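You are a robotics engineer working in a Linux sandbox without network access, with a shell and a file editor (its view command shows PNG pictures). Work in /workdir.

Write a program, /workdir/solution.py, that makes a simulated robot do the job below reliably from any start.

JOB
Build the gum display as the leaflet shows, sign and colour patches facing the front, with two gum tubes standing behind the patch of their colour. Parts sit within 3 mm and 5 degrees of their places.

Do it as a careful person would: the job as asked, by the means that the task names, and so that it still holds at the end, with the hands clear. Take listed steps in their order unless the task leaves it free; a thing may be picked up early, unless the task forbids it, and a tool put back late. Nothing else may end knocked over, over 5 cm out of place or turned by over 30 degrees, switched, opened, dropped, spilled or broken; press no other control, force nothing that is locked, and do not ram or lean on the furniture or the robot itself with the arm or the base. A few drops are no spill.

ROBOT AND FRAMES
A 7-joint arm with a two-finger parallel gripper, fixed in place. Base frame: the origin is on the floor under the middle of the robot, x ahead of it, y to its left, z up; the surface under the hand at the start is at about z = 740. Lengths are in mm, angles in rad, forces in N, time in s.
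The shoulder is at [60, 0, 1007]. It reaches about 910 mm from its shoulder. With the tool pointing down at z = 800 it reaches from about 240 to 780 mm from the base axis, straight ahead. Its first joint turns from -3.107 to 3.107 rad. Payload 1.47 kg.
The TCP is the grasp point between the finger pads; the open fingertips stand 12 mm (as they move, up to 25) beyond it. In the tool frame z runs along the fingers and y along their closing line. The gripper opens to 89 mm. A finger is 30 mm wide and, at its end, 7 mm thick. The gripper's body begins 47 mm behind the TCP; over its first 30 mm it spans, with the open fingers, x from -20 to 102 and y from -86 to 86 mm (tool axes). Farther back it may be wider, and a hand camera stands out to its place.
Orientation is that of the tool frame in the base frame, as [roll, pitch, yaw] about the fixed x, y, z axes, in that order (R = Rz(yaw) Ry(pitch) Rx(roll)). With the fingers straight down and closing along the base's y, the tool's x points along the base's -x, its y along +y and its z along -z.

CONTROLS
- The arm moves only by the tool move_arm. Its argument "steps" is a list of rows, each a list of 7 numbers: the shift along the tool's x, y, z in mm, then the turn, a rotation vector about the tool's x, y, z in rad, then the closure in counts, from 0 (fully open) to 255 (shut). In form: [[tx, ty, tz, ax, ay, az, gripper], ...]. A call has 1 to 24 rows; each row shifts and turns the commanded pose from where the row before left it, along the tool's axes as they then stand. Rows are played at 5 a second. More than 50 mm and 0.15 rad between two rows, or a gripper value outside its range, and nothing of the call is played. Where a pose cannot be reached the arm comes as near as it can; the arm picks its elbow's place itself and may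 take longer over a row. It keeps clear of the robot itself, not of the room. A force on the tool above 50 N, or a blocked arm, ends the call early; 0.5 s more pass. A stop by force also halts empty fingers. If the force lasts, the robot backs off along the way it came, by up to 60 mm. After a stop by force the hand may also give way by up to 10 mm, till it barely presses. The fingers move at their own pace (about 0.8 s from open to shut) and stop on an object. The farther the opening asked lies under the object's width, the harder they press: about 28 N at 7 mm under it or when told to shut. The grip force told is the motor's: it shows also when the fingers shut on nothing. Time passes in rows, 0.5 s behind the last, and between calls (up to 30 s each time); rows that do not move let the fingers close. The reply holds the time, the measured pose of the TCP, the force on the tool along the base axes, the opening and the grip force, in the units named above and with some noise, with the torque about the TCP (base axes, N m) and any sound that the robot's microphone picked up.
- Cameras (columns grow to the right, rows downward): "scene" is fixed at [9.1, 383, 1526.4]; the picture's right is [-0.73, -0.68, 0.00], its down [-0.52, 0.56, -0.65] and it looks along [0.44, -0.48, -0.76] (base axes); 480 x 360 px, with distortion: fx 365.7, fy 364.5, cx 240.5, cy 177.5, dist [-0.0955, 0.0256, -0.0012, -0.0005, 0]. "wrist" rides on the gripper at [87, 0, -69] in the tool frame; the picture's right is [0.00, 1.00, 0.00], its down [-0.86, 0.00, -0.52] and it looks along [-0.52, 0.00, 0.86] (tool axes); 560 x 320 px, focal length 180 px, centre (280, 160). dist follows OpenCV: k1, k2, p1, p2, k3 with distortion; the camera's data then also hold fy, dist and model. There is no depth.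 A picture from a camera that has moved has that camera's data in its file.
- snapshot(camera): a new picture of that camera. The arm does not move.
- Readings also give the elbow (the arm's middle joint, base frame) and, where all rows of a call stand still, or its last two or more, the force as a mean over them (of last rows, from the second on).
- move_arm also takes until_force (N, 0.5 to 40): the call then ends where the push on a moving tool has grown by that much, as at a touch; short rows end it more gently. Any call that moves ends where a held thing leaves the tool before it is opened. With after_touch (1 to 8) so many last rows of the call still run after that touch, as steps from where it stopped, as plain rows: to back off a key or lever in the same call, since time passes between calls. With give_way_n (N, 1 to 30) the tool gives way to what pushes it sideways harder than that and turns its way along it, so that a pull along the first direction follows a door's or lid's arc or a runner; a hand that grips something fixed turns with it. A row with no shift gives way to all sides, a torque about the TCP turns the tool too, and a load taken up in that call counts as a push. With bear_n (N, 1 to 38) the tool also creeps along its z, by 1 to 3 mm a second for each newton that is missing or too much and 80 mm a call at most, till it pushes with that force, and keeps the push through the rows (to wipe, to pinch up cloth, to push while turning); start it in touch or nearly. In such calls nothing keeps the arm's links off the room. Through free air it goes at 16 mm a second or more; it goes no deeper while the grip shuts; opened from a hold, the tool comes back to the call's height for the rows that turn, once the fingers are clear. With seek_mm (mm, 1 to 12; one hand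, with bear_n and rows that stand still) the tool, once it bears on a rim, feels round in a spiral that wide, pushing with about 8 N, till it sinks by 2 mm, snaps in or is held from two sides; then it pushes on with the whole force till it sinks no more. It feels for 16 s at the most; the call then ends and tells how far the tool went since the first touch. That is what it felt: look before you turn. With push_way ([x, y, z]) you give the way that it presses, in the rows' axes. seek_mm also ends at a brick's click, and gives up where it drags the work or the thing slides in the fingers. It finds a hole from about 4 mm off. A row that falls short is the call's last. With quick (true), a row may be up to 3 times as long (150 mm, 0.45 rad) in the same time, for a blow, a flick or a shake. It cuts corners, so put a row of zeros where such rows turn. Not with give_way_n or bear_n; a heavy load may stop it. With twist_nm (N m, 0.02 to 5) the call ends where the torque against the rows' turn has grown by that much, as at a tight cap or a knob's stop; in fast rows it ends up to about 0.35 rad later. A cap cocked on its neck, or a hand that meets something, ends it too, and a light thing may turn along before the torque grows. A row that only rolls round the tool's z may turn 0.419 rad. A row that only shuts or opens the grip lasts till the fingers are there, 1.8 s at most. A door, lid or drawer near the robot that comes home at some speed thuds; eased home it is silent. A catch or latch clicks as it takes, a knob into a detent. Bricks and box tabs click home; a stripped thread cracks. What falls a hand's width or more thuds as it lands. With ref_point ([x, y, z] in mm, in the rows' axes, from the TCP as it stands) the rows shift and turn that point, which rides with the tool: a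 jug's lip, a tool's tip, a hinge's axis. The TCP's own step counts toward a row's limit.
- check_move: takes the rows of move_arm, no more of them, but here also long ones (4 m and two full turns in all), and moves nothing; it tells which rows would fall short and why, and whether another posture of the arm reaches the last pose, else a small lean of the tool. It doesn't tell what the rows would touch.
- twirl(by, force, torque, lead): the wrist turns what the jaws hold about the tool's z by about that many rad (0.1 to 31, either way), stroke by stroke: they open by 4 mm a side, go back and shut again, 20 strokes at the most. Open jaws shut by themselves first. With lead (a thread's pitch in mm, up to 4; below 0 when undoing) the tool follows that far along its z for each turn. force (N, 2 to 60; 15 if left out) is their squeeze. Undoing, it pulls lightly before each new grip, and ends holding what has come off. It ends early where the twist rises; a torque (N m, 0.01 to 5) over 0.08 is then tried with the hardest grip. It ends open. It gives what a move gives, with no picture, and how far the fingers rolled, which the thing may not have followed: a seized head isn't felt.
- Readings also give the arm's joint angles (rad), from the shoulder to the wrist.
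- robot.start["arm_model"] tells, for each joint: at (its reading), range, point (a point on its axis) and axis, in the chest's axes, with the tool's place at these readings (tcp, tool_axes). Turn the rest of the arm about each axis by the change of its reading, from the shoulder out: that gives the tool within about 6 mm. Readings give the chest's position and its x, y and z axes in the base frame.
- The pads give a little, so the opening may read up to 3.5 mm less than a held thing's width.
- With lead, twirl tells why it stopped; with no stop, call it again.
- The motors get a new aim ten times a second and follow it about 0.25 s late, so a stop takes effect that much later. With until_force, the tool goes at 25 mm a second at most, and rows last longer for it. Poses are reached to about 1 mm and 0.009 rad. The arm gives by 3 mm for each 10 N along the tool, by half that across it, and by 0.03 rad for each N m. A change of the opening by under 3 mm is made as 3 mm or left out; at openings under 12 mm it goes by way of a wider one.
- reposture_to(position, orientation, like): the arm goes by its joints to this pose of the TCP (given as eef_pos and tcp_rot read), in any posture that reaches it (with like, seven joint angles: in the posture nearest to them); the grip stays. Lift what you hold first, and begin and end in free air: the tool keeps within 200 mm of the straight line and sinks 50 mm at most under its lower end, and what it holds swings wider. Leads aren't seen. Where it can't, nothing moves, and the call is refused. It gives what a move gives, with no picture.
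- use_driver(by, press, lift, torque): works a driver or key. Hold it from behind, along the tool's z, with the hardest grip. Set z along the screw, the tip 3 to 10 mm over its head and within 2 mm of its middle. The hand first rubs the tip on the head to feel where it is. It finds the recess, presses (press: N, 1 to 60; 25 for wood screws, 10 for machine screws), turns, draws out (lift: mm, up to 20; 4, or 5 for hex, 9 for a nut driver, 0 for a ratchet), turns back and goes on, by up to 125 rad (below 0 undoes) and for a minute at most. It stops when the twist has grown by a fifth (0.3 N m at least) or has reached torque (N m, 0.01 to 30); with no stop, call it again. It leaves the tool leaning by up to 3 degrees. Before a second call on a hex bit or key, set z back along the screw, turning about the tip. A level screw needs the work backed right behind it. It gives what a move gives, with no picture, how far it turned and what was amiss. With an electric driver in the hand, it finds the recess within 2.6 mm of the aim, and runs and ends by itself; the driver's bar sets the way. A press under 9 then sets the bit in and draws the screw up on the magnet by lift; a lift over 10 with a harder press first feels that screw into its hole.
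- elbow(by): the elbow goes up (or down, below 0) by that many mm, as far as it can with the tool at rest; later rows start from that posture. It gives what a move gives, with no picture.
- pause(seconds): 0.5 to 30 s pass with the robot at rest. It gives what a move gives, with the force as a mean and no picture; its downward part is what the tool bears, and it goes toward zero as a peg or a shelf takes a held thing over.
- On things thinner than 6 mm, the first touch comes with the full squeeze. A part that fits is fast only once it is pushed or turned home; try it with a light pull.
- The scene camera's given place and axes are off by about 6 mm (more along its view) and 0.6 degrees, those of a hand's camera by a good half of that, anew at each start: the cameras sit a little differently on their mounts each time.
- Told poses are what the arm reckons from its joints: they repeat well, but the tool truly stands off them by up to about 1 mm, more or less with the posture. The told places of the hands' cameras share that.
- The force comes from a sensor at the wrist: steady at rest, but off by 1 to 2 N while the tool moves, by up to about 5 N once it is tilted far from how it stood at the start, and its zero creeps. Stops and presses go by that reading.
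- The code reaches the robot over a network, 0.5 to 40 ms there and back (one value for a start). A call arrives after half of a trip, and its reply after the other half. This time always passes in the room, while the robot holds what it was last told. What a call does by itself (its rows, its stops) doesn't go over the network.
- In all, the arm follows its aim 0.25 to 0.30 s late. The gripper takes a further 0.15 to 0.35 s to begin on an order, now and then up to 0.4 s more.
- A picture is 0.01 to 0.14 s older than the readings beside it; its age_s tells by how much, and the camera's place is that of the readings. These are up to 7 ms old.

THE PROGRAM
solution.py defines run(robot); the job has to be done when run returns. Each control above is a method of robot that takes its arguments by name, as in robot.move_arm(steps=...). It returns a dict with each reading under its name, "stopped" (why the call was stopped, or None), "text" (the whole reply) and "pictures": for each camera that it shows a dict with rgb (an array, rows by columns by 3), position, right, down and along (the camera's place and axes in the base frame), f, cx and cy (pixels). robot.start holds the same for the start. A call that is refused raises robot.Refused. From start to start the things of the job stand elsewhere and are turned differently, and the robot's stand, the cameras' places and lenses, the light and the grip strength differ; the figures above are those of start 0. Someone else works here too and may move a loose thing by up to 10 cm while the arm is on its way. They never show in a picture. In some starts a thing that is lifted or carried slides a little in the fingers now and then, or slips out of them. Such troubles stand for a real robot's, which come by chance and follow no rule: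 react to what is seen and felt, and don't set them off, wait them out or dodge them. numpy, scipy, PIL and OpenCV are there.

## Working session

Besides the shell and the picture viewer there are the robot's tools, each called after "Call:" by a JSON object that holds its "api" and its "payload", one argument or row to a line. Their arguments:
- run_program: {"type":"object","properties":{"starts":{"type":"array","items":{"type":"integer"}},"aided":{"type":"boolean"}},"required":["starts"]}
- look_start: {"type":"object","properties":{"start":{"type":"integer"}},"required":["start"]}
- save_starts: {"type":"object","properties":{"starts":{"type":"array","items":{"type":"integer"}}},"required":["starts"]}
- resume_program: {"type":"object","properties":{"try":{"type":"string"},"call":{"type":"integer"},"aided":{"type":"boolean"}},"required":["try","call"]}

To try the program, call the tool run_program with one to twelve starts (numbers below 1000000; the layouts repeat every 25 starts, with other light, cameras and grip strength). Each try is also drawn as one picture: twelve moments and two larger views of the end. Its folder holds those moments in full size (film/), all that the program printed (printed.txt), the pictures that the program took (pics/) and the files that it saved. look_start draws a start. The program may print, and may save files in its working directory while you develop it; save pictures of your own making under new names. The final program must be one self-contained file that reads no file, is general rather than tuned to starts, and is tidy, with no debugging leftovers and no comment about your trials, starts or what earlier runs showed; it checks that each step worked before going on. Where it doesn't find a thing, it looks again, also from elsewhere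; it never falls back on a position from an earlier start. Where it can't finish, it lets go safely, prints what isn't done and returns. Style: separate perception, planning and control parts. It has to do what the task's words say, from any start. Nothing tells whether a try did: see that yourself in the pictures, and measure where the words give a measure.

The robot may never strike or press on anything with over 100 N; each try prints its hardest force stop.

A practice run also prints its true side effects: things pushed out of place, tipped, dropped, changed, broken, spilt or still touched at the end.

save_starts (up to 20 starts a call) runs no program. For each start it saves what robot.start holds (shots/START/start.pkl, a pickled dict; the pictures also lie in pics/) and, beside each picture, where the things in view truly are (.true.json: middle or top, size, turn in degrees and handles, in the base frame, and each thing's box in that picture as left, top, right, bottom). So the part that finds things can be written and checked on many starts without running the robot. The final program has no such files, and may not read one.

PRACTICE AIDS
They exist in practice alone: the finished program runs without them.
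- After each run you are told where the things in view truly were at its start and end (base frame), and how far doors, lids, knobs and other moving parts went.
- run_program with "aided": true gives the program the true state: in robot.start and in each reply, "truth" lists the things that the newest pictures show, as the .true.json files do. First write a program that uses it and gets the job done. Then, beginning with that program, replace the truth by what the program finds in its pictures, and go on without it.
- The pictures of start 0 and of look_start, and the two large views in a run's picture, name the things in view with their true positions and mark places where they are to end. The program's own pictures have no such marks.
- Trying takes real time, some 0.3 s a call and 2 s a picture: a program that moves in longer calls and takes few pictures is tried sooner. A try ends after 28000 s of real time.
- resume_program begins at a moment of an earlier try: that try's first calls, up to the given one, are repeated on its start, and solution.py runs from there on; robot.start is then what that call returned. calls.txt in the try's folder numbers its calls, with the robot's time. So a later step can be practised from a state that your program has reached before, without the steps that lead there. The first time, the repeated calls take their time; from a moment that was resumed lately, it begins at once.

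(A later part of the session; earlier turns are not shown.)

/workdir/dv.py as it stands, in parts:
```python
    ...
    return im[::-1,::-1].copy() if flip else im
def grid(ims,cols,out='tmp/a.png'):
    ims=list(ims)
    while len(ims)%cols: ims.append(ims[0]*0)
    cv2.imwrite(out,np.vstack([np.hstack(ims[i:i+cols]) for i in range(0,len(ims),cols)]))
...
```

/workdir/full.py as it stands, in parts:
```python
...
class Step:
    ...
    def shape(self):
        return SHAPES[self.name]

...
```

```bash
cd /workdir && cat > t_mont.py <<'E'
import sys,glob,cv2,numpy as np
ims=[]
for r in sys.argv[1:]:
    f=sorted(glob.glob(r+'/film/*.png'))[-1]; im=cv2.imread(f)
    h,w=im.shape[:2]
    hsv=cv2.cvtColor(im,cv2.COLOR_BGR2HSV)
    m=((hsv[...,0]>135)&(hsv[...,0]<165)&(hsv[...,1]>110)&(hsv[...,2]>60)).astype(np.uint8)
    m=cv2.morphologyEx(m,cv2.MORPH_OPEN,np.ones((3,3),np.uint8))
    ys,xs=np.nonzero(m); cx,cy=(int(np.median(xs)),int(np.median(ys))) if len(xs) else (w//2,h//2)
    s=int(h*0.17); x0=np.clip(cx-s,0,w-2*s); y0=np.clip(cy-s-s//5,0,h-2*s)
    c=cv2.resize(im[y0:y0+2*s,x0:x0+2*s],(380,380),interpolation=cv2.INTER_CUBIC)
    cv2.putText(c,r.split('start')[-1],(5,22),0,.7,(0,255,255),2); ims.append(c)
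while len(ims)%4: ims.append(np.zeros_like(ims[0]))
cv2.imwrite('tmp/a.png',np.vstack([np.hstack(ims[i:i+4]) for i in range(0,len(ims),4)])); print(im.shape)
E
python3 t_mont.py runs/063_start*; grep -c "slide [1-9]" runs/063_*/log.txt; grep -l "Traceback" runs/063_*/log.txt; grep "SET RIGHT\|PRESS\|SETBACK\|SEEK\|NOTCH" runs/063_*/log.txt | cut -c1-150
```

```text
(400, 640, 3)
runs/063_start1000/log.txt:1
runs/063_start1001/log.txt:0
runs/063_start1002/log.txt:1
runs/063_start1003/log.txt:0
runs/063_start1004/log.txt:3
runs/063_start1005/log.txt:2
runs/063_start1006/log.txt:1
runs/063_start1007/log.txt:1
runs/063_start1008/log.txt:1
runs/063_start1009/log.txt:2
runs/063_start1010/log.txt:0
runs/063_start1011/log.txt:0
runs/063_start1000/log.txt:   SET RIGHT [ 0.   -1.83] True
runs/063_start1001/log.txt:   SET RIGHT [1.52 0.06] True
runs/063_start1002/log.txt:   SEEK gap -0.41 [0.0, 0.0, 0.2] [-1.88 -0.13  0.4   1.72 -1.38 -0.84]
runs/063_start1002/log.txt:   SEEK gap 0.11 [0.1, -0.1, 0.2] [-1.56  1.13 -0.11  0.29 -4.    3.42]
runs/063_start1003/log.txt:   SEEK gap 0.33 [-0.6, 0.2, 0.7] [-1.   -0.26 -0.33 -3.81 -8.26 -3.6 ]
runs/063_start1003/log.txt:   SET RIGHT [ 1.24 -0.4 ] True
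runs/063_start1003/log.txt:   SET RIGHT [ 1.35 -0.88] True
runs/063_start1003/log.txt:   PRESS True -0.11
runs/063_start1003/log.txt:   SET RIGHT [1.26 0.38] True
runs/063_start1004/log.txt:SETBACK it had to be moved before it could be taken the right way
runs/063_start1004/log.txt:   PRESS True 0.43
runs/063_start1005/log.txt:   SEEK gap -0.26 [0.6, 0.0, 0.3] [-0.81 -0.74  0.26 -1.59  0.72 -2.93]
runs/063_start1005/log.txt:   SEEK gap -0.18 [0.1, 0.5, 0.3] [-2.32  1.17  0.18  8.17 -7.2  -4.3 ]
runs/063_start1005/log.txt:   NOTCH 1.6 True [-0.98  1.31 -8.61]
runs/063_start1005/log.txt:   SET RIGHT [ 0.41 -1.25] True
runs/063_start1005/log.txt:   PRESS True -0.73
runs/063_start1006/log.txt:   SET RIGHT [-1.3   0.04] True
runs/063_start1007/log.txt:   SET RIGHT [0.96 1.3 ] True
runs/063_start1008/log.txt:SETBACK things have been moved
runs/063_start1008/log.txt:   NOTCH 1.6 True [-1.11  1.78 -8.72]
runs/063_start1008/log.txt:   SET RIGHT [ 0.89 -0.97] True
runs/063_start1008/log.txt:   PRESS True -0.08
runs/063_start1009/log.txt:   SET RIGHT [ 1.39 -0.02] True
runs/063_start1011/log.txt:   SEEK gap 0.04 [-0.8, -0.7, 0.7] [ 0.74 -0.75 -0.04  7.51 16.49  5.16]
runs/063_start1011/log.txt:   PRESS True -0.11
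runs/063_start1011/log.txt:   SET RIGHT [ 1.38 -0.3 ] True
runs/063_start1011/log.txt:   SET RIGHT [ 2.02 -1.66] True
```

View /workdir/tmp/a.png

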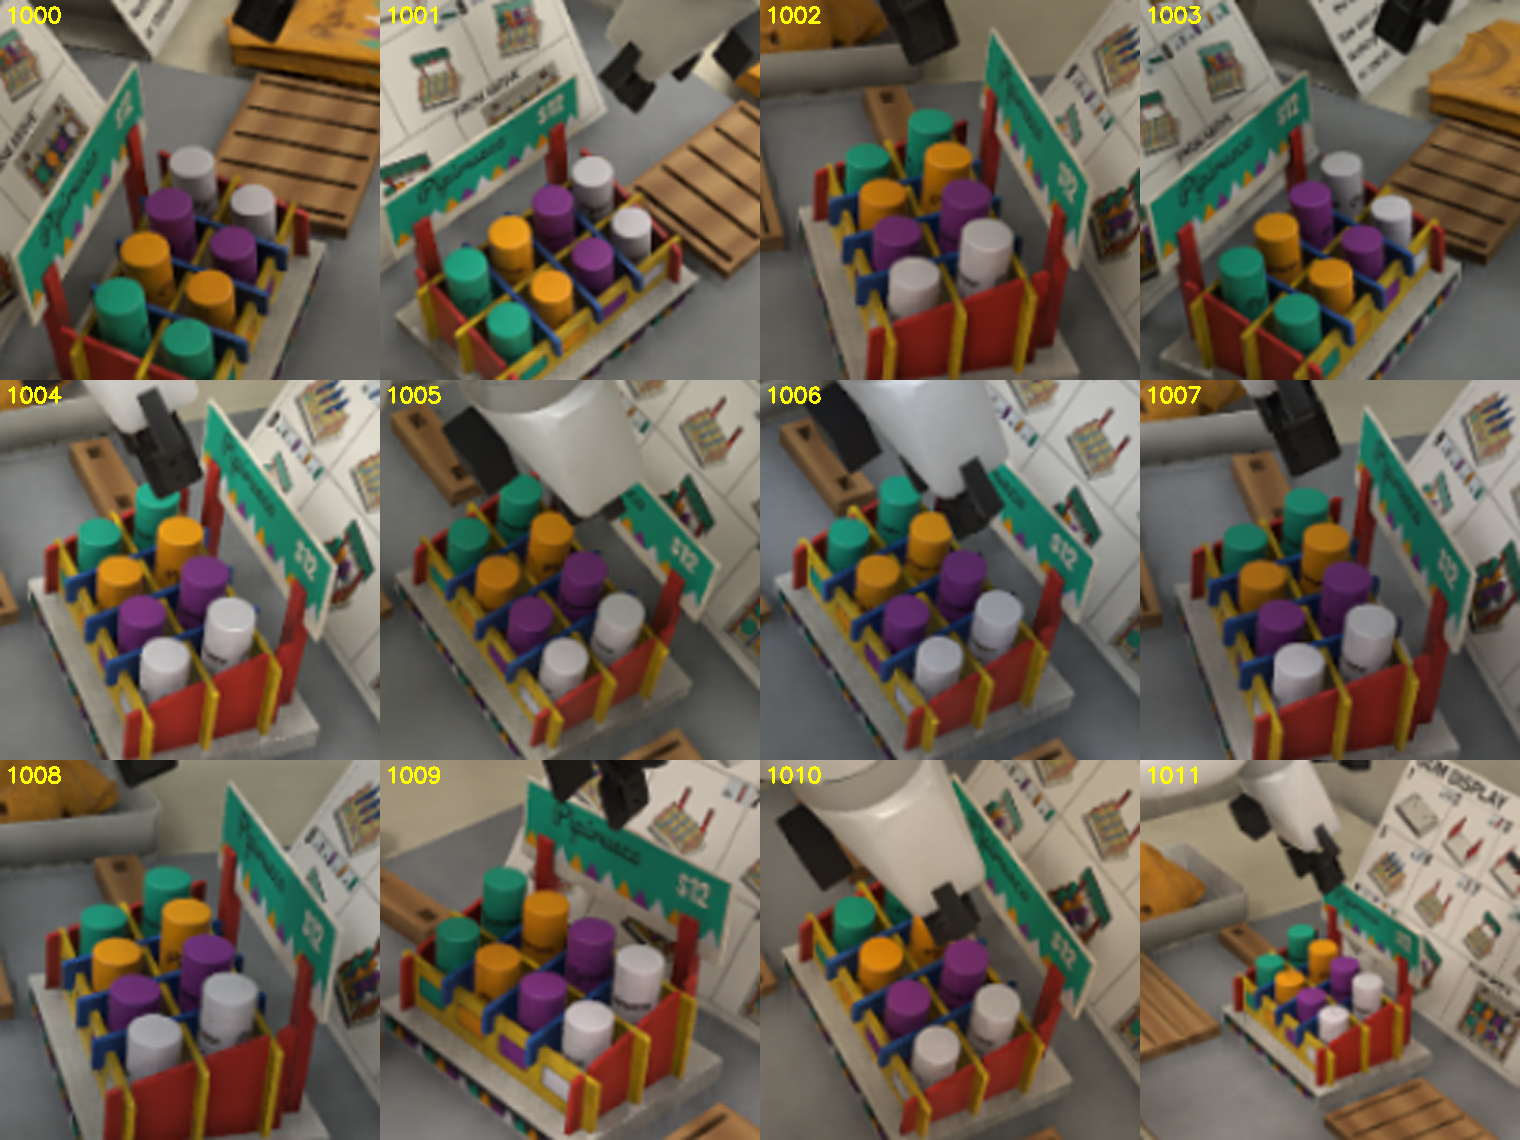

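Call:
{"api": "run_program", "payload": {
  "starts": [1012,1013,1014,1015,1016,1017,1018,1019,1020,1021,1022,1023],
  "aided": false
}}

```text
start 1012: the program ran to its end; ended at 993 s after 621 calls; force stops 0; side effects: none; picture: runs/064_start1012/film.png
truly, at the start (base frame, mm): side panel middle [482.0, -285.0, 802.0], turned -90.0 degrees; side panel middle [482.0, -399.0, 802.0], turned -90.0 degrees; step block middle [462.0, 134.0, 763.0], turned -90.0 degrees; low wall middle [280.0, 107.0, 776.0], turned -90.0 degrees; medium wall middle [356.0, 107.0, 785.0], turned -90.0 degrees; tall wall middle [318.0, 107.0, 790.0], turned -90.0 degrees; lane divider middle [482.0, -247.0, 777.0], turned -90.0 degrees; lane divider middle [482.0, -323.0, 777.0], turned -90.0 degrees; lane divider middle [482.0, -361.0, 777.0], turned -90.0 degrees; sign post middle [540.0, 175.0, 820.0], turned -90.0 degrees; sign post middle [540.0, 95.0, 820.0], turned -90.0 degrees; header sign middle [394.0, 107.0, 789.0], turned -90.0 degrees; teal gum tube middle [358.0, -248.0, 787.0], turned -55.0 degrees; teal gum tube middle [290.0, -316.0, 787.0], turned -106.0 degrees; orange gum tube middle [358.0, -384.0, 787.0], turned -21.0 degrees; orange gum tube middle [290.0, -180.0, 787.0], turned -140.0 degrees
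truly, at the end (base frame, mm): side panel middle [494.0, -190.0, 806.0], turned -90.0 degrees; side panel middle [494.0, 0.0, 806.0], turned -90.0 degrees; step block middle [518.0, -95.0, 785.0], turned -90.0 degrees; low wall middle [446.0, -96.0, 794.0], turned -90.0 degrees; medium wall middle [494.0, -96.0, 803.0], turned -90.0 degrees; tall wall middle [542.0, -96.0, 808.0], turned -90.0 degrees; lane divider middle [494.0, -48.0, 825.0], turned -90.0 degrees; lane divider middle [494.0, -96.0, 825.0], turned -90.0 degrees; lane divider middle [494.0, -143.0, 825.0], turned -90.0 degrees; sign post middle [571.0, -20.0, 824.0], turned -90.0 degrees; sign post middle [571.0, -170.0, 824.0], turned -90.0 degrees; header sign middle [571.0, -96.0, 898.0], turned -90.0 degrees; teal gum tube middle [517.0, -24.0, 837.0], turned 22.0 degrees; teal gum tube middle [469.0, -24.0, 809.0], turned -59.0 degrees; orange gum tube middle [469.0, -73.0, 809.0], turned 61.0 degrees; orange gum tube middle [517.0, -72.0, 837.0], turned -65.0 degrees
The display is built and stocked.

start 1013: the program ran to its end; ended at 1437 s after 873 calls; force stops 0; side effects: none; picture: runs/064_start1013/film.png
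truly, at the start (base frame, mm): side panel middle [648.0, 104.0, 802.0], turned -45.0 degrees; side panel middle [729.0, 23.0, 802.0], turned -45.0 degrees; step block middle [338.0, 386.0, 763.0], turned -45.0 degrees; low wall middle [228.0, 238.0, 776.0], turned -45.0 degrees; medium wall middle [282.0, 292.0, 785.0], turned -45.0 degrees; tall wall middle [255.0, 265.0, 790.0], turned -45.0 degrees; lane divider middle [622.0, 131.0, 777.0], turned -45.0 degrees; lane divider middle [675.0, 77.0, 777.0], turned -45.0 degrees; lane divider middle [702.0, 50.0, 777.0], turned -45.0 degrees; sign post middle [364.0, 470.0, 820.0], turned -45.0 degrees; sign post middle [421.0, 414.0, 820.0], turned -45.0 degrees; header sign middle [309.0, 319.0, 789.0], turned -45.0 degrees; teal gum tube middle [526.0, 45.0, 787.0], turned 136.0 degrees; teal gum tube middle [535.0, -54.0, 787.0], turned -61.0 degrees; orange gum tube middle [631.0, -54.0, 787.0], turned 24.0 degrees; orange gum tube middle [438.0, 43.0, 787.0], turned -95.0 degrees
truly, at the end (base frame, mm): side panel middle [456.0, 314.0, 806.0], turned -45.0 degrees; side panel middle [590.0, 180.0, 806.0], turned -45.0 degrees; step block middle [540.0, 265.0, 785.0], turned -45.0 degrees; low wall middle [489.0, 213.0, 794.0], turned -45.0 degrees; medium wall middle [523.0, 247.0, 803.0], turned -45.0 degrees; tall wall middle [557.0, 281.0, 808.0], turned -45.0 degrees; lane divider middle [490.0, 280.0, 825.0], turned -45.0 degrees; lane divider middle [523.0, 247.0, 825.0], turned -45.0 degrees; lane divider middle [557.0, 213.0, 825.0], turned -45.0 degrees; sign post middle [524.0, 354.0, 824.0], turned -45.0 degrees; sign post middle [630.0, 248.0, 824.0], turned -45.0 degrees; header sign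 middle [577.0, 301.0, 898.0], turned -45.0 degrees; teal gum tube middle [490.0, 314.0, 837.0], turned -115.0 degrees; teal gum tube middle [456.0, 280.0, 809.0], turned -10.0 degrees; orange gum tube middle [490.0, 246.0, 809.0], turned 108.0 degrees; orange gum tube middle [524.0, 280.0, 837.0], turned -6.0 degrees
side panel: it slipped out of the fingers
side panel: the fingers did not close on it
side panel: it had to be moved before it could be taken the right way
lane divider: it does not sit in its place
teal gum tube: things have been moved
orange gum tube: it slipped out of the fingers
The display is built and stocked.

start 1014: the program ran to its end; ended at 984 s after 626 calls; force stops 0; side effects: none; picture: runs/064_start1014/film.png
truly, at the start (base frame, mm): side panel middle [578.0, 245.0, 802.0], turned -45.0 degrees; side panel middle [658.0, 165.0, 802.0], turned -45.0 degrees; step block middle [267.0, 528.0, 763.0], turned -45.0 degrees; low wall middle [158.0, 380.0, 776.0], turned -45.0 degrees; medium wall middle [211.0, 433.0, 785.0], turned -45.0 degrees; tall wall middle [184.0, 407.0, 790.0], turned -45.0 degrees; lane divider middle [551.0, 272.0, 777.0], turned -45.0 degrees; lane divider middle [605.0, 219.0, 777.0], turned -45.0 degrees; lane divider middle [631.0, 192.0, 777.0], turned -45.0 degrees; sign post middle [293.0, 612.0, 820.0], turned -45.0 degrees; sign post middle [350.0, 555.0, 820.0], turned -45.0 degrees; header sign middle [238.0, 460.0, 789.0], turned -45.0 degrees; teal gum tube middle [464.0, 184.0, 787.0], turned -10.0 degrees; teal gum tube middle [464.0, 88.0, 787.0], turned -61.0 degrees; orange gum tube middle [560.0, 88.0, 787.0], turned 24.0 degrees; orange gum tube middle [356.0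, 198.0, 787.0], turned -28.0 degrees
truly, at the end (base frame, mm): side panel middle [519.0, 321.0, 806.0], turned -45.0 degrees; side panel middle [385.0, 456.0, 806.0], turned -45.0 degrees; step block middle [469.0, 405.0, 785.0], turned -45.0 degrees; low wall middle [418.0, 354.0, 794.0], turned -45.0 degrees; medium wall middle [452.0, 388.0, 803.0], turned -45.0 degrees; tall wall middle [486.0, 422.0, 808.0], turned -45.0 degrees; lane divider middle [419.0, 422.0, 825.0], turned -45.0 degrees; lane divider middle [452.0, 388.0, 825.0], turned -45.0 degrees; lane divider middle [486.0, 354.0, 825.0], turned -45.0 degrees; sign post middle [453.0, 496.0, 824.0], turned -45.0 degrees; sign post middle [559.0, 390.0, 824.0], turned -46.0 degrees; header sign middle [506.0, 442.0, 898.0], turned -45.0 degrees; teal gum tube middle [418.0, 455.0, 837.0], turned 56.0 degrees; teal gum tube middle [385.0, 421.0, 809.0], turned -28.0 degrees; orange gum tube middle [418.0, 387.0, 809.0], turned 95.0 degrees; orange gum tube middle [452.0, 421.0, 837.0], turned 31.0 degrees
The display is built and stocked.

start 1015: the program ran to its end; ended at 1165 s after 725 calls; force stops 0; side effects: none; picture: runs/064_start1015/film.png
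truly, at the start (base frame, mm): side panel middle [648.0, 104.0, 802.0], turned -45.0 degrees; side panel middle [729.0, 23.0, 802.0], turned -45.0 degrees; step block middle [338.0, 386.0, 763.0], turned -45.0 degrees; low wall middle [228.0, 238.0, 776.0], turned -45.0 degrees; medium wall middle [282.0, 292.0, 785.0], turned -45.0 degrees; tall wall middle [255.0, 265.0, 790.0], turned -45.0 degrees; lane divider middle [622.0, 131.0, 777.0], turned -45.0 degrees; lane divider middle [675.0, 77.0, 777.0], turned -45.0 degrees; lane divider middle [702.0, 50.0, 777.0], turned -45.0 degrees; sign post middle [364.0, 470.0, 820.0], turned -45.0 degrees; sign post middle [421.0, 414.0, 820.0], turned -45.0 degrees; header sign middle [309.0, 319.0, 789.0], turned -45.0 degrees; teal gum tube middle [535.0, 43.0, 787.0], turned -10.0 degrees; teal gum tube middle [535.0, -54.0, 787.0], turned -61.0 degrees; orange gum tube middle [631.0, -54.0, 787.0], turned 24.0 degrees; orange gum tube middle [438.0, 43.0, 787.0], turned -95.0 degrees
truly, at the end (base frame, mm): side panel middle [590.0, 180.0, 806.0], turned -45.0 degrees; side panel middle [456.0, 314.0, 806.0], turned -45.0 degrees; step block middle [540.0, 265.0, 785.0], turned -45.0 degrees; low wall middle [489.0, 213.0, 794.0], turned -45.0 degrees; medium wall middle [523.0, 247.0, 803.0], turned -45.0 degrees; tall wall middle [557.0, 281.0, 808.0], turned -45.0 degrees; lane divider middle [489.0, 281.0, 825.0], turned -45.0 degrees; lane divider middle [523.0, 247.0, 825.0], turned -45.0 degrees; lane divider middle [556.0, 214.0, 825.0], turned -45.0 degrees; sign post middle [524.0, 354.0, 824.0], turned -46.0 degrees; sign post middle [630.0, 248.0, 824.0], turned -45.0 degrees; header sign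 middle [577.0, 301.0, 898.0], turned -45.0 degrees; teal gum tube middle [490.0, 315.0, 837.0], turned 73.0 degrees; teal gum tube middle [456.0, 281.0, 809.0], turned -10.0 degrees; orange gum tube middle [489.0, 247.0, 809.0], turned 107.0 degrees; orange gum tube middle [523.0, 281.0, 837.0], turned -11.0 degrees
purple gum tube: it slipped out of the fingers
The display is built and stocked.

start 1016: the program ran to its end; ended at 1262 s after 780 calls; force stops 0; side effects: none; picture: runs/064_start1016/film.png
truly, at the start (base frame, mm): side panel middle [482.0, -335.0, 802.0], turned -90.0 degrees; side panel middle [482.0, -449.0, 802.0], turned -90.0 degrees; step block middle [435.0, 82.0, 763.0], turned 93.0 degrees; low wall middle [280.0, 57.0, 776.0], turned -90.0 degrees; medium wall middle [356.0, 57.0, 785.0], turned -90.0 degrees; tall wall middle [318.0, 57.0, 790.0], turned -90.0 degrees; lane divider middle [482.0, -297.0, 777.0], turned -90.0 degrees; lane divider middle [482.0, -373.0, 777.0], turned -90.0 degrees; lane divider middle [482.0, -411.0, 777.0], turned -90.0 degrees; sign post middle [540.0, 125.0, 820.0], turned -90.0 degrees; sign post middle [540.0, 45.0, 820.0], turned -90.0 degrees; header sign middle [394.0, 57.0, 789.0], turned -90.0 degrees; teal gum tube middle [358.0, -298.0, 787.0], turned -55.0 degrees; teal gum tube middle [290.0, -366.0, 787.0], turned -106.0 degrees; orange gum tube middle [358.0, -434.0, 787.0], turned -21.0 degrees; orange gum tube middle [298.0, -216.0, 787.0], turned 124.0 degrees
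truly, at the end (base frame, mm): side panel middle [494.0, -240.0, 806.0], turned -90.0 degrees; side panel middle [494.0, -50.0, 806.0], turned -90.0 degrees; step block middle [518.0, -145.0, 785.0], turned -90.0 degrees; low wall middle [446.0, -145.0, 794.0], turned -90.0 degrees; medium wall middle [494.0, -146.0, 803.0], turned -90.0 degrees; tall wall middle [542.0, -146.0, 808.0], turned -90.0 degrees; lane divider middle [494.0, -98.0, 825.0], turned -90.0 degrees; lane divider middle [494.0, -145.0, 825.0], turned -90.0 degrees; lane divider middle [494.0, -193.0, 825.0], turned -90.0 degrees; sign post middle [571.0, -70.0, 824.0], turned -91.0 degrees; sign post middle [571.0, -220.0, 824.0], turned -90.0 degrees; header sign middle [571.0, -145.0, 898.0], turned -90.0 degrees; teal gum tube middle [519.0, -75.0, 837.0], turned 27.0 degrees; teal gum tube middle [470.0, -75.0, 809.0], turned 168.0 degrees; orange gum tube middle [470.0, -122.0, 809.0], turned 63.0 degrees; orange gum tube middle [518.0, -122.0, 837.0], turned -157.0 degrees
step block: it had to be moved before it could be taken the right way
teal gum tube: it slipped out of the fingers
teal gum tube: it had to be moved before it could be taken the right way
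The display is built and stocked.

start 1017: the program ran to its end; ended at 981 s after 623 calls; force stops 0; side effects: none; picture: runs/064_start1017/film.png
truly, at the start (base frame, mm): side panel middle [578.0, 245.0, 802.0], turned -45.0 degrees; side panel middle [658.0, 165.0, 802.0], turned -45.0 degrees; step block middle [267.0, 528.0, 763.0], turned -45.0 degrees; low wall middle [158.0, 380.0, 776.0], turned -45.0 degrees; medium wall middle [211.0, 433.0, 785.0], turned -45.0 degrees; tall wall middle [184.0, 407.0, 790.0], turned -45.0 degrees; lane divider middle [551.0, 272.0, 777.0], turned -45.0 degrees; lane divider middle [605.0, 219.0, 777.0], turned -45.0 degrees; lane divider middle [631.0, 192.0, 777.0], turned -45.0 degrees; sign post middle [293.0, 612.0, 820.0], turned -45.0 degrees; sign post middle [350.0, 555.0, 820.0], turned -45.0 degrees; header sign middle [238.0, 460.0, 789.0], turned -45.0 degrees; teal gum tube middle [464.0, 184.0, 787.0], turned -10.0 degrees; teal gum tube middle [464.0, 88.0, 787.0], turned -61.0 degrees; orange gum tube middle [560.0, 88.0, 787.0], turned 24.0 degrees; orange gum tube middle [368.0, 184.0, 787.0], turned -95.0 degrees
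truly, at the end (base frame, mm): side panel middle [519.0, 322.0, 806.0], turned -45.0 degrees; side panel middle [385.0, 456.0, 806.0], turned -45.0 degrees; step block middle [469.0, 406.0, 785.0], turned -45.0 degrees; low wall middle [418.0, 355.0, 794.0], turned -45.0 degrees; medium wall middle [452.0, 389.0, 803.0], turned -45.0 degrees; tall wall middle [486.0, 422.0, 808.0], turned -45.0 degrees; lane divider middle [418.0, 422.0, 825.0], turned -45.0 degrees; lane divider middle [452.0, 388.0, 825.0], turned -45.0 degrees; lane divider middle [486.0, 355.0, 825.0], turned -45.0 degrees; sign post middle [453.0, 495.0, 824.0], turned -45.0 degrees; sign post middle [559.0, 390.0, 824.0], turned -44.0 degrees; header sign middle [506.0, 443.0, 898.0], turned -45.0 degrees; teal gum tube middle [419.0, 456.0, 837.0], turned 56.0 degrees; teal gum tube middle [385.0, 421.0, 809.0], turned -27.0 degrees; orange gum tube middle [418.0, 388.0, 809.0], turned 94.0 degrees; orange gum tube middle [452.0, 422.0, 837.0], turned -34.0 degrees
The display is built and stocked.

start 1018: the program ran to its end; ended at 985 s after 610 calls; force stops 0; side effects: none; picture: runs/064_start1018/film.png
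truly, at the start (base frame, mm): side panel middle [578.0, 245.0, 802.0], turned -45.0 degrees; side panel middle [658.0, 165.0, 802.0], turned -45.0 degrees; step block middle [267.0, 528.0, 763.0], turned -45.0 degrees; low wall middle [158.0, 380.0, 776.0], turned -45.0 degrees; medium wall middle [211.0, 433.0, 785.0], turned -45.0 degrees; tall wall middle [184.0, 407.0, 790.0], turned -45.0 degrees; lane divider middle [551.0, 272.0, 777.0], turned -45.0 degrees; lane divider middle [605.0, 219.0, 777.0], turned -45.0 degrees; lane divider middle [631.0, 192.0, 777.0], turned -45.0 degrees; sign post middle [293.0, 612.0, 820.0], turned -45.0 degrees; sign post middle [350.0, 555.0, 820.0], turned -45.0 degrees; header sign middle [238.0, 460.0, 789.0], turned -45.0 degrees; teal gum tube middle [464.0, 184.0, 787.0], turned -10.0 degrees; teal gum tube middle [454.0, 76.0, 787.0], turned -119.0 degrees; orange gum tube middle [560.0, 88.0, 787.0], turned 24.0 degrees; orange gum tube middle [368.0, 184.0, 787.0], turned -95.0 degrees
truly, at the end (base frame, mm): side panel middle [520.0, 321.0, 806.0], turned -45.0 degrees; side panel middle [385.0, 456.0, 806.0], turned -45.0 degrees; step block middle [469.0, 406.0, 785.0], turned -45.0 degrees; low wall middle [418.0, 354.0, 794.0], turned -45.0 degrees; medium wall middle [452.0, 388.0, 803.0], turned -45.0 degrees; tall wall middle [486.0, 422.0, 808.0], turned -45.0 degrees; lane divider middle [419.0, 422.0, 825.0], turned -45.0 degrees; lane divider middle [452.0, 388.0, 825.0], turned -45.0 degrees; lane divider middle [486.0, 354.0, 825.0], turned -45.0 degrees; sign post middle [453.0, 496.0, 824.0], turned -45.0 degrees; sign post middle [559.0, 389.0, 824.0], turned -45.0 degrees; header sign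 middle [506.0, 442.0, 898.0], turned -45.0 degrees; teal gum tube middle [419.0, 455.0, 837.0], turned 56.0 degrees; teal gum tube middle [385.0, 420.0, 809.0], turned -84.0 degrees; orange gum tube middle [418.0, 387.0, 809.0], turned 94.0 degrees; orange gum tube middle [453.0, 422.0, 837.0], turned -34.0 degrees
The display is built and stocked.

start 1019: the program ran to its end; ended at 1306 s after 842 calls; force stops 0; side effects: none; picture: runs/064_start1019/film.png
truly, at the start (base frame, mm): side panel middle [719.0, 175.0, 802.0], turned -45.0 degrees; side panel middle [800.0, 94.0, 802.0], turned -45.0 degrees; step block middle [409.0, 457.0, 763.0], turned -45.0 degrees; low wall middle [299.0, 309.0, 776.0], turned -45.0 degrees; medium wall middle [353.0, 363.0, 785.0], turned -45.0 degrees; tall wall middle [326.0, 336.0, 790.0], turned -45.0 degrees; lane divider middle [692.0, 202.0, 777.0], turned -45.0 degrees; lane divider middle [746.0, 148.0, 777.0], turned -45.0 degrees; lane divider middle [773.0, 121.0, 777.0], turned -45.0 degrees; sign post middle [435.0, 541.0, 820.0], turned -45.0 degrees; sign post middle [491.0, 484.0, 820.0], turned -45.0 degrees; header sign middle [380.0, 390.0, 789.0], turned -45.0 degrees; teal gum tube middle [605.0, 113.0, 787.0], turned -10.0 degrees; teal gum tube middle [605.0, 17.0, 787.0], turned -61.0 degrees; orange gum tube middle [708.0, 36.0, 787.0], turned 34.0 degrees; orange gum tube middle [509.0, 113.0, 787.0], turned -95.0 degrees
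truly, at the end (base frame, mm): side panel middle [661.0, 251.0, 806.0], turned -45.0 degrees; side panel middle [526.0, 385.0, 806.0], turned -45.0 degrees; step block middle [610.0, 335.0, 785.0], turned -45.0 degrees; low wall middle [559.0, 284.0, 794.0], turned -45.0 degrees; medium wall middle [593.0, 318.0, 803.0], turned -45.0 degrees; tall wall middle [627.0, 351.0, 808.0], turned -45.0 degrees; lane divider middle [560.0, 351.0, 825.0], turned -45.0 degrees; lane divider middle [593.0, 318.0, 825.0], turned -45.0 degrees; lane divider middle [627.0, 284.0, 825.0], turned -45.0 degrees; sign post middle [595.0, 425.0, 824.0], turned -45.0 degrees; sign post middle [700.0, 319.0, 824.0], turned -46.0 degrees; header sign middle [648.0, 372.0, 898.0], turned -45.0 degrees; teal gum tube middle [560.0, 384.0, 837.0], turned 67.0 degrees; teal gum tube middle [526.0, 350.0, 809.0], turned -18.0 degrees; orange gum tube middle [559.0, 316.0, 809.0], turned 110.0 degrees; orange gum tube middle [594.0, 352.0, 837.0], turned -20.0 degrees
sign post: it does not go in
sign post: it had to be moved before it could be taken the right way
The display is built and stocked.

start 1020: the program ran to its end; ended at 1016 s after 662 calls; force stops 0; side effects: none; picture: runs/064_start1020/film.png
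truly, at the start (base frame, mm): side panel middle [613.0, 210.0, 802.0], turned -45.0 degrees; side panel middle [694.0, 130.0, 802.0], turned -45.0 degrees; step block middle [303.0, 492.0, 763.0], turned -45.0 degrees; low wall middle [193.0, 344.0, 776.0], turned -45.0 degrees; medium wall middle [247.0, 398.0, 785.0], turned -45.0 degrees; tall wall middle [220.0, 371.0, 790.0], turned -45.0 degrees; lane divider middle [586.0, 237.0, 777.0], turned -45.0 degrees; lane divider middle [640.0, 183.0, 777.0], turned -45.0 degrees; lane divider middle [667.0, 156.0, 777.0], turned -45.0 degrees; sign post middle [329.0, 576.0, 820.0], turned -45.0 degrees; sign post middle [385.0, 520.0, 820.0], turned -45.0 degrees; header sign middle [274.0, 425.0, 789.0], turned -45.0 degrees; teal gum tube middle [499.0, 149.0, 787.0], turned -10.0 degrees; teal gum tube middle [499.0, 52.0, 787.0], turned -61.0 degrees; orange gum tube middle [595.0, 52.0, 787.0], turned 24.0 degrees; orange gum tube middle [405.0, 159.0, 787.0], turned 39.0 degrees
truly, at the end (base frame, mm): side panel middle [555.0, 286.0, 806.0], turned -45.0 degrees; side panel middle [420.0, 420.0, 806.0], turned -45.0 degrees; step block middle [505.0, 371.0, 785.0], turned -45.0 degrees; low wall middle [454.0, 319.0, 794.0], turned -45.0 degrees; medium wall middle [488.0, 353.0, 803.0], turned -45.0 degrees; tall wall middle [522.0, 387.0, 808.0], turned -45.0 degrees; lane divider middle [454.0, 386.0, 825.0], turned -45.0 degrees; lane divider middle [488.0, 353.0, 825.0], turned -45.0 degrees; lane divider middle [521.0, 319.0, 825.0], turned -45.0 degrees; sign post middle [488.0, 460.0, 824.0], turned -45.0 degrees; sign post middle [595.0, 354.0, 824.0], turned -45.0 degrees; header sign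 middle [541.0, 407.0, 898.0], turned -45.0 degrees; teal gum tube middle [455.0, 419.0, 837.0], turned 33.0 degrees; teal gum tube middle [420.0, 386.0, 809.0], turned -22.0 degrees; orange gum tube middle [454.0, 352.0, 809.0], turned 99.0 degrees; orange gum tube middle [488.0, 387.0, 837.0], turned 106.0 degrees
The display is built and stocked.

start 1021: the program ran to its end; ended at 933 s after 585 calls; force stops 0; side effects: none; picture: runs/064_start1021/film.png
truly, at the start (base frame, mm): side panel middle [613.0, 210.0, 802.0], turned -45.0 degrees; side panel middle [694.0, 130.0, 802.0], turned -45.0 degrees; step block middle [303.0, 492.0, 763.0], turned -45.0 degrees; low wall middle [193.0, 344.0, 776.0], turned -45.0 degrees; medium wall middle [247.0, 398.0, 785.0], turned -45.0 degrees; tall wall middle [220.0, 371.0, 790.0], turned -45.0 degrees; lane divider middle [586.0, 237.0, 777.0], turned -45.0 degrees; lane divider middle [640.0, 183.0, 777.0], turned -45.0 degrees; lane divider middle [667.0, 156.0, 777.0], turned -45.0 degrees; sign post middle [329.0, 576.0, 820.0], turned -45.0 degrees; sign post middle [385.0, 520.0, 820.0], turned -45.0 degrees; header sign middle [274.0, 425.0, 789.0], turned -45.0 degrees; teal gum tube middle [499.0, 149.0, 787.0], turned -10.0 degrees; teal gum tube middle [499.0, 52.0, 787.0], turned -61.0 degrees; orange gum tube middle [595.0, 52.0, 787.0], turned 24.0 degrees; orange gum tube middle [403.0, 149.0, 787.0], turned -95.0 degrees
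truly, at the end (base frame, mm): side panel middle [555.0, 286.0, 806.0], turned -45.0 degrees; side panel middle [420.0, 420.0, 806.0], turned -45.0 degrees; step block middle [504.0, 371.0, 785.0], turned -45.0 degrees; low wall middle [453.0, 319.0, 794.0], turned -45.0 degrees; medium wall middle [487.0, 353.0, 803.0], turned -45.0 degrees; tall wall middle [521.0, 387.0, 808.0], turned -45.0 degrees; lane divider middle [454.0, 387.0, 825.0], turned -45.0 degrees; lane divider middle [487.0, 353.0, 825.0], turned -45.0 degrees; lane divider middle [521.0, 319.0, 825.0], turned -45.0 degrees; sign post middle [488.0, 460.0, 824.0], turned -45.0 degrees; sign post middle [594.0, 354.0, 824.0], turned -45.0 degrees; header sign middle [541.0, 407.0, 898.0], turned -45.0 degrees; teal gum tube middle [454.0, 420.0, 837.0], turned 33.0 degrees; teal gum tube middle [420.0, 386.0, 809.0], turned -21.0 degrees; orange gum tube middle [454.0, 352.0, 809.0], turned 99.0 degrees; orange gum tube middle [487.0, 387.0, 837.0], turned -27.0 degrees
The display is built and stocked.

start 1022: the program ran to its end; ended at 951 s after 609 calls; force stops 0; side effects: none; picture: runs/064_start1022/film.png
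truly, at the start (base frame, mm): side panel middle [684.0, 139.0, 802.0], turned -45.0 degrees; side panel middle [764.0, 59.0, 802.0], turned -45.0 degrees; step block middle [373.0, 422.0, 763.0], turned -45.0 degrees; low wall middle [264.0, 274.0, 776.0], turned -45.0 degrees; medium wall middle [317.0, 327.0, 785.0], turned -45.0 degrees; tall wall middle [291.0, 301.0, 790.0], turned -45.0 degrees; lane divider middle [657.0, 166.0, 777.0], turned -45.0 degrees; lane divider middle [711.0, 113.0, 777.0], turned -45.0 degrees; lane divider middle [737.0, 86.0, 777.0], turned -45.0 degrees; sign post middle [399.0, 506.0, 820.0], turned -45.0 degrees; sign post middle [456.0, 449.0, 820.0], turned -45.0 degrees; header sign middle [344.0, 354.0, 789.0], turned -45.0 degrees; teal gum tube middle [588.0, 88.0, 787.0], turned -101.0 degrees; teal gum tube middle [570.0, -18.0, 787.0], turned -61.0 degrees; orange gum tube middle [666.0, -18.0, 787.0], turned 24.0 degrees; orange gum tube middle [474.0, 78.0, 787.0], turned -95.0 degrees
truly, at the end (base frame, mm): side panel middle [626.0, 216.0, 806.0], turned -45.0 degrees; side panel middle [492.0, 350.0, 806.0], turned -45.0 degrees; step block middle [575.0, 300.0, 785.0], turned -45.0 degrees; low wall middle [525.0, 249.0, 794.0], turned -45.0 degrees; medium wall middle [559.0, 283.0, 803.0], turned -45.0 degrees; tall wall middle [593.0, 317.0, 808.0], turned -45.0 degrees; lane divider middle [525.0, 317.0, 825.0], turned -45.0 degrees; lane divider middle [559.0, 283.0, 825.0], turned -45.0 degrees; lane divider middle [593.0, 249.0, 825.0], turned -45.0 degrees; sign post middle [559.0, 390.0, 824.0], turned -45.0 degrees; sign post middle [665.0, 284.0, 824.0], turned -46.0 degrees; header sign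 middle [613.0, 337.0, 898.0], turned -45.0 degrees; teal gum tube middle [525.0, 349.0, 837.0], turned -22.0 degrees; teal gum tube middle [491.0, 316.0, 809.0], turned -15.0 degrees; orange gum tube middle [525.0, 282.0, 809.0], turned 104.0 degrees; orange gum tube middle [558.0, 316.0, 837.0], turned -16.0 degrees
The display is built and stocked.

start 1023: the program ran to its end; ended at 1112 s after 700 calls; force stops 0; side effects: none; picture: runs/064_start1023/film.png
truly, at the start (base frame, mm): side panel middle [578.0, 245.0, 802.0], turned -45.0 degrees; side panel middle [658.0, 165.0, 802.0], turned -45.0 degrees; step block middle [360.0, 623.0, 763.0], turned 136.0 degrees; low wall middle [158.0, 380.0, 776.0], turned -45.0 degrees; medium wall middle [211.0, 433.0, 785.0], turned -45.0 degrees; tall wall middle [185.0, 407.0, 790.0], turned -45.0 degrees; lane divider middle [551.0, 272.0, 777.0], turned -45.0 degrees; lane divider middle [605.0, 218.0, 777.0], turned -45.0 degrees; lane divider middle [631.0, 192.0, 777.0], turned -45.0 degrees; sign post middle [293.0, 612.0, 820.0], turned -45.0 degrees; sign post middle [350.0, 555.0, 820.0], turned -45.0 degrees; header sign middle [238.0, 460.0, 789.0], turned -45.0 degrees; teal gum tube middle [464.0, 184.0, 787.0], turned -10.0 degrees; teal gum tube middle [464.0, 88.0, 787.0], turned -61.0 degrees; orange gum tube middle [560.0, 88.0, 787.0], turned 24.0 degrees; orange gum tube middle [368.0, 184.0, 787.0], turned -95.0 degrees
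truly, at the end (base frame, mm): side panel middle [520.0, 321.0, 806.0], turned -45.0 degrees; side panel middle [385.0, 456.0, 806.0], turned -45.0 degrees; step block middle [469.0, 406.0, 785.0], turned 135.0 degrees; low wall middle [419.0, 355.0, 794.0], turned -45.0 degrees; medium wall middle [452.0, 388.0, 803.0], turned -45.0 degrees; tall wall middle [486.0, 422.0, 808.0], turned -45.0 degrees; lane divider middle [419.0, 422.0, 825.0], turned -45.0 degrees; lane divider middle [453.0, 389.0, 825.0], turned -45.0 degrees; lane divider middle [486.0, 355.0, 825.0], turned -45.0 degrees; sign post middle [453.0, 496.0, 824.0], turned -45.0 degrees; sign post middle [559.0, 390.0, 824.0], turned -46.0 degrees; header sign middle [506.0, 442.0, 898.0], turned -45.0 degrees; teal gum tube middle [419.0, 455.0, 837.0], turned 56.0 degrees; teal gum tube middle [385.0, 421.0, 809.0], turned -27.0 degrees; orange gum tube middle [419.0, 388.0, 809.0], turned 93.0 degrees; orange gum tube middle [453.0, 422.0, 837.0], turned -34.0 degrees
step block: it slipped out of the fingers
The display is built and stocked.
```

```bash
cd /workdir && python3 t_mont.py runs/064_start*; grep -l "Traceback" runs/064_*/log.txt; for r in 1013 1019; do echo "## $r"; awk '/=====/{p=0} /===== (side panel|lane divider|sign post)/{p=1} p' runs/064_start$r/log.txt | grep -v "snap\|guess\|fallen\|opened\|closed\|line up\|see \|snug" | cut -c1-190 > tmp/l$r.txt; done; grep -n "SETBACK" tmp/l1013.txt tmp/l1019.txt; awk '/===== sign post/{p=1} p' tmp/l1019.txt | head -120
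```

```text
(400, 640, 3)
## 1013
## 1019
tmp/l1013.txt:7:SETBACK it slipped out of the fingers
tmp/l1013.txt:37:SETBACK the fingers did not close on it
tmp/l1013.txt:52:SETBACK it had to be moved before it could be taken the right way
tmp/l1013.txt:100:SETBACK it does not sit in its place
tmp/l1019.txt:104:SETBACK it does not go in
tmp/l1019.txt:134:SETBACK it had to be moved before it could be taken the right way
===== sign post [ 76. -75. -14.] call 351
grasp 355 [ -3.73   0.   129.71] width 16.0 from [ 0.11  0.11 -0.99] to [ 0.11  0.1  -0.99] [0. 0. 1.] [ 4.86 15.  ]
   at grasp [-1.06  0.15  0.66 -5.26 -2.58 -2.21]
   held [ 0.17 -0.14 -0.    0.22  0.8   0.11] 0.51 25
   slide 0.0 0.72 0.0
   display [-0.46  1.14  0.  ] -3.6 0.85 361
   held [-0.04  0.09 -0.   -0.99 -0.78  0.57] 0.52 28
   gap -0.04 [-1.1, -1.1, 6.7] [ 0.72  0.14  0.15 -4.86 -1.39  0.35]
   display [0.14 0.35 0.  ] -0.29 0.88 356
   placed [ 0.31 -0.1  -0.16  2.88  3.5  -0.12] 0.73 34 [0.64 0.96 0.81]
===== sign post [ 76.  75. -14.] call 374
grasp 378 [ -3.73   0.   129.71] width 16.0 from [ 0.1   0.11 -0.99] to [ 0.11  0.1  -0.99] [0. 0. 1.] [ 4.86 15.  ]
move error [ 0.68  0.32 -1.18  6.1   0.66 -2.9 ]
   at grasp [-0.46  0.01  0.    6.74 -1.96 -8.95]
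   held [ 0.24  0.25 -0.   -0.09  4.96 -0.46] 0.68 32
   slide 8.75 0.41 1.42
   slide 12.0 0.35 1.54
   slide 8.75 0.28 1.69
   display [-1.39 -0.67  0.  ] 13.5 0.9 449
   held [-0.   -0.17 -0.    0.39 -4.44 -0.06] 0.5 25
   stopped: 401 stopped in row 8: touch [591.4 422.6 908.1] [-0.3, -0.3, 0.8] 16.0
   gap 12.97 [-0.3, -0.3, 0.8] [  2.77  -0.11 -12.7    2.51  -0.55  -8.29]
   slide 8.75 0.51 1.46
   SEEK gap 12.07 [0.6, -0.3, 9.0] [  2.63   0.46 -11.81  -0.18   9.46 -11.25]
move error [ 3.09  0.94 -7.08 -0.49  8.54 -5.57]
   slide 8.75 0.24 1.58
   display [-0.2  -0.53  0.  ] -0.54 0.91 462
   held [-0.   -0.36 -0.    0.2   1.99  0.45] 0.59 26
   stopped: 413 stopped in row 8: touch [592.4 421.2 907.3] [-0.1, -0.1, 1.1] 16.0
   gap 12.15 [-0.1, -0.1, 1.1] [  2.27   0.67 -11.95   6.42   3.46   4.52]
   slide 8.75 0.37 1.33
   SEEK gap 11.15 [-0.1, 0.1, 7.6] [  1.98   1.1  -10.98   3.99  10.42 -19.21]
move error [  1.27   0.47  -7.45  -3.23  10.49 -20.42]
   slide 8.75 0.29 1.69
   display [-0.42  0.42  0.  ] 2.13 0.88 459
   held [-0.   -0.13  0.   -0.57 -1.84  0.43] 0.63 28
   stopped: 429 stopped in row 9: touch [590.9 422.  906.6] [-0.2, -0.1, 0.8] 16.0
   gap 11.46 [-0.2, -0.1, 0.8] [  2.37  -0.58 -11.23  -2.69   3.61  -5.57]
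   slide 8.75 0.33 1.24
   SEEK gap 10.36 [-0.6, -1.0, 9.7] [  1.3   -1.36 -10.28 -11.78  10.56   8.33]
SETBACK it does not go in
move error [ 4.99  0.4  -5.85 -7.49 12.37 14.25]
   slide 8.25 0.5 1.55
   held [ 0.    0.2  -0.    0.13  5.43  0.44] 0.64 28
   stopped: 443 stopped in row 10: touch [433.  538.4 905.6] [-0.3, 0.0, 1.4] 16.0
   gap 14.42 [-0.3, 0.0, 1.4] [  2.84   0.12 -14.16   1.75   7.1   -2.87]
   slide 8.5 0.62 1.67
   SEEK gap 13.52 [1.0, 1.4, 8.4] [  1.3    0.17 -13.47   2.1   24.16  20.79]
move error [ 2.36 -0.38 -7.36  1.22 24.9   4.87]
   slide 8.0 0.27 1.33
   held [-0.    0.09 -0.01 -0.38 -0.99 -0.03] 0.39 19
   stopped: 456 stopped in row 10: touch [432.4 538.3 905.3] [-0.5, -0.1, 1.2] 16.0
   gap 14.11 [-0.5, -0.1, 1.2] [  2.48  -0.12 -13.9    0.81   7.12   6.12]
   slide 8.0 0.47 1.46
   stopped: 458 stopped in row 2: it sank and bears again, or is held from two sides [432.  530.2 880.9] [-0.4, -0.3, 1.2] 16.0
   SEEK gap -10.29 [-0.4, -0.3, 1.2] [-7.29  4.91  9.34  0.87 -9.88  6.14]
unwound [0.89, -0.323, 0.098, 2.042, 0.033, 1.417, 0.087] None
base [(0.36, 58), (0.45, 72), (0.37, 57)]
   display [0.89 0.73 0.  ] -8.27 0.92 314
    best (0.95, 229)
    rise 0.01
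    tilt 1.7 229 213 0.95 0.74
found sign post [-15.51 263.47   6.    -0.32  90.01   0.32] [444.2  542.51 776.73]
unwound [0.939, -0.311, 0.105, 2.033, 0.031, 1.417, 0.096] None
grasp 487 [-19.65   0.    91.25] width 16.0 from [-0. -0. -1.] to [ 0.7  -0.71  0.  ] [0. 0. 1.] 
   at grasp [-0.63 -0.58  0.21  5.59 -2.37 -2.15]
   held [-2.02 -0.4  -0.01 -0.1  -0.03 -4.3 ] 0.75 49
   held [-0.02 -0.01  0.01  0.79 -3.59 -0.15] 0.8 51
   stopped: 503 stopped in row 3: touch [410.3 461.  844.1] [-0.5, -0.8, 1.5] 16.0
   gap 6.78 [-0.5, -0.8, 1.5] [ 6.78 -0.62  0.02  2.71 -7.53 -2.64]
SETBACK it had to be moved before it could be taken the right way
unwound [0.853, -0.328, 0.089, 2.049, 0.028, 1.419, 0.087] None
move error [ 0.75 -1.23  0.02  0.53  4.   -5.05]
base [(0.4, 69), (0.45, 87), (0.45, 74)]
   display [-0.17  0.36  0.  ] -0.14 0.92 306
    best (0.92, 125)
    rise -0.25
    tilt 0.29 125 127 0.92 0.87
found sign post [-30.38 209.75 -21.98   0.     0.   -88.51] [423.45 446.2  816.26]
grasp 530 [ -3.73   0.   129.71] width 16.0 from [ 0.11 -0.1  -0.99] to [ 0.11  0.11 -0.99] [0. 0. 1.] [ 4.86 15.  ]
   at grasp [ 0.21 -0.39  0.2   0.67  0.21 -2.12]
   held [-0.15  0.54 -0.01  1.07 -4.75 -0.71] 0.8 39
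   slide -0.25 0.71 0.05
   display [-1.12 -0.44  0.  ] 6.41 0.87 451
   held [ 0.07 -0.24  0.01  1.21 -0.6   0.05] 0.39 25
   gap 0.24 [-0.6, -0.2, 7.0] [ 0.11 -0.28 -0.23 -2.9   6.43  0.03]
   display [-0.09 -0.28  0.  ] 1.88 0.89 445
   placed [ 0.34  0.23 -0.25  0.44  4.34 -0.01] 0.83 36 [0.77 0.95 0.88]
```

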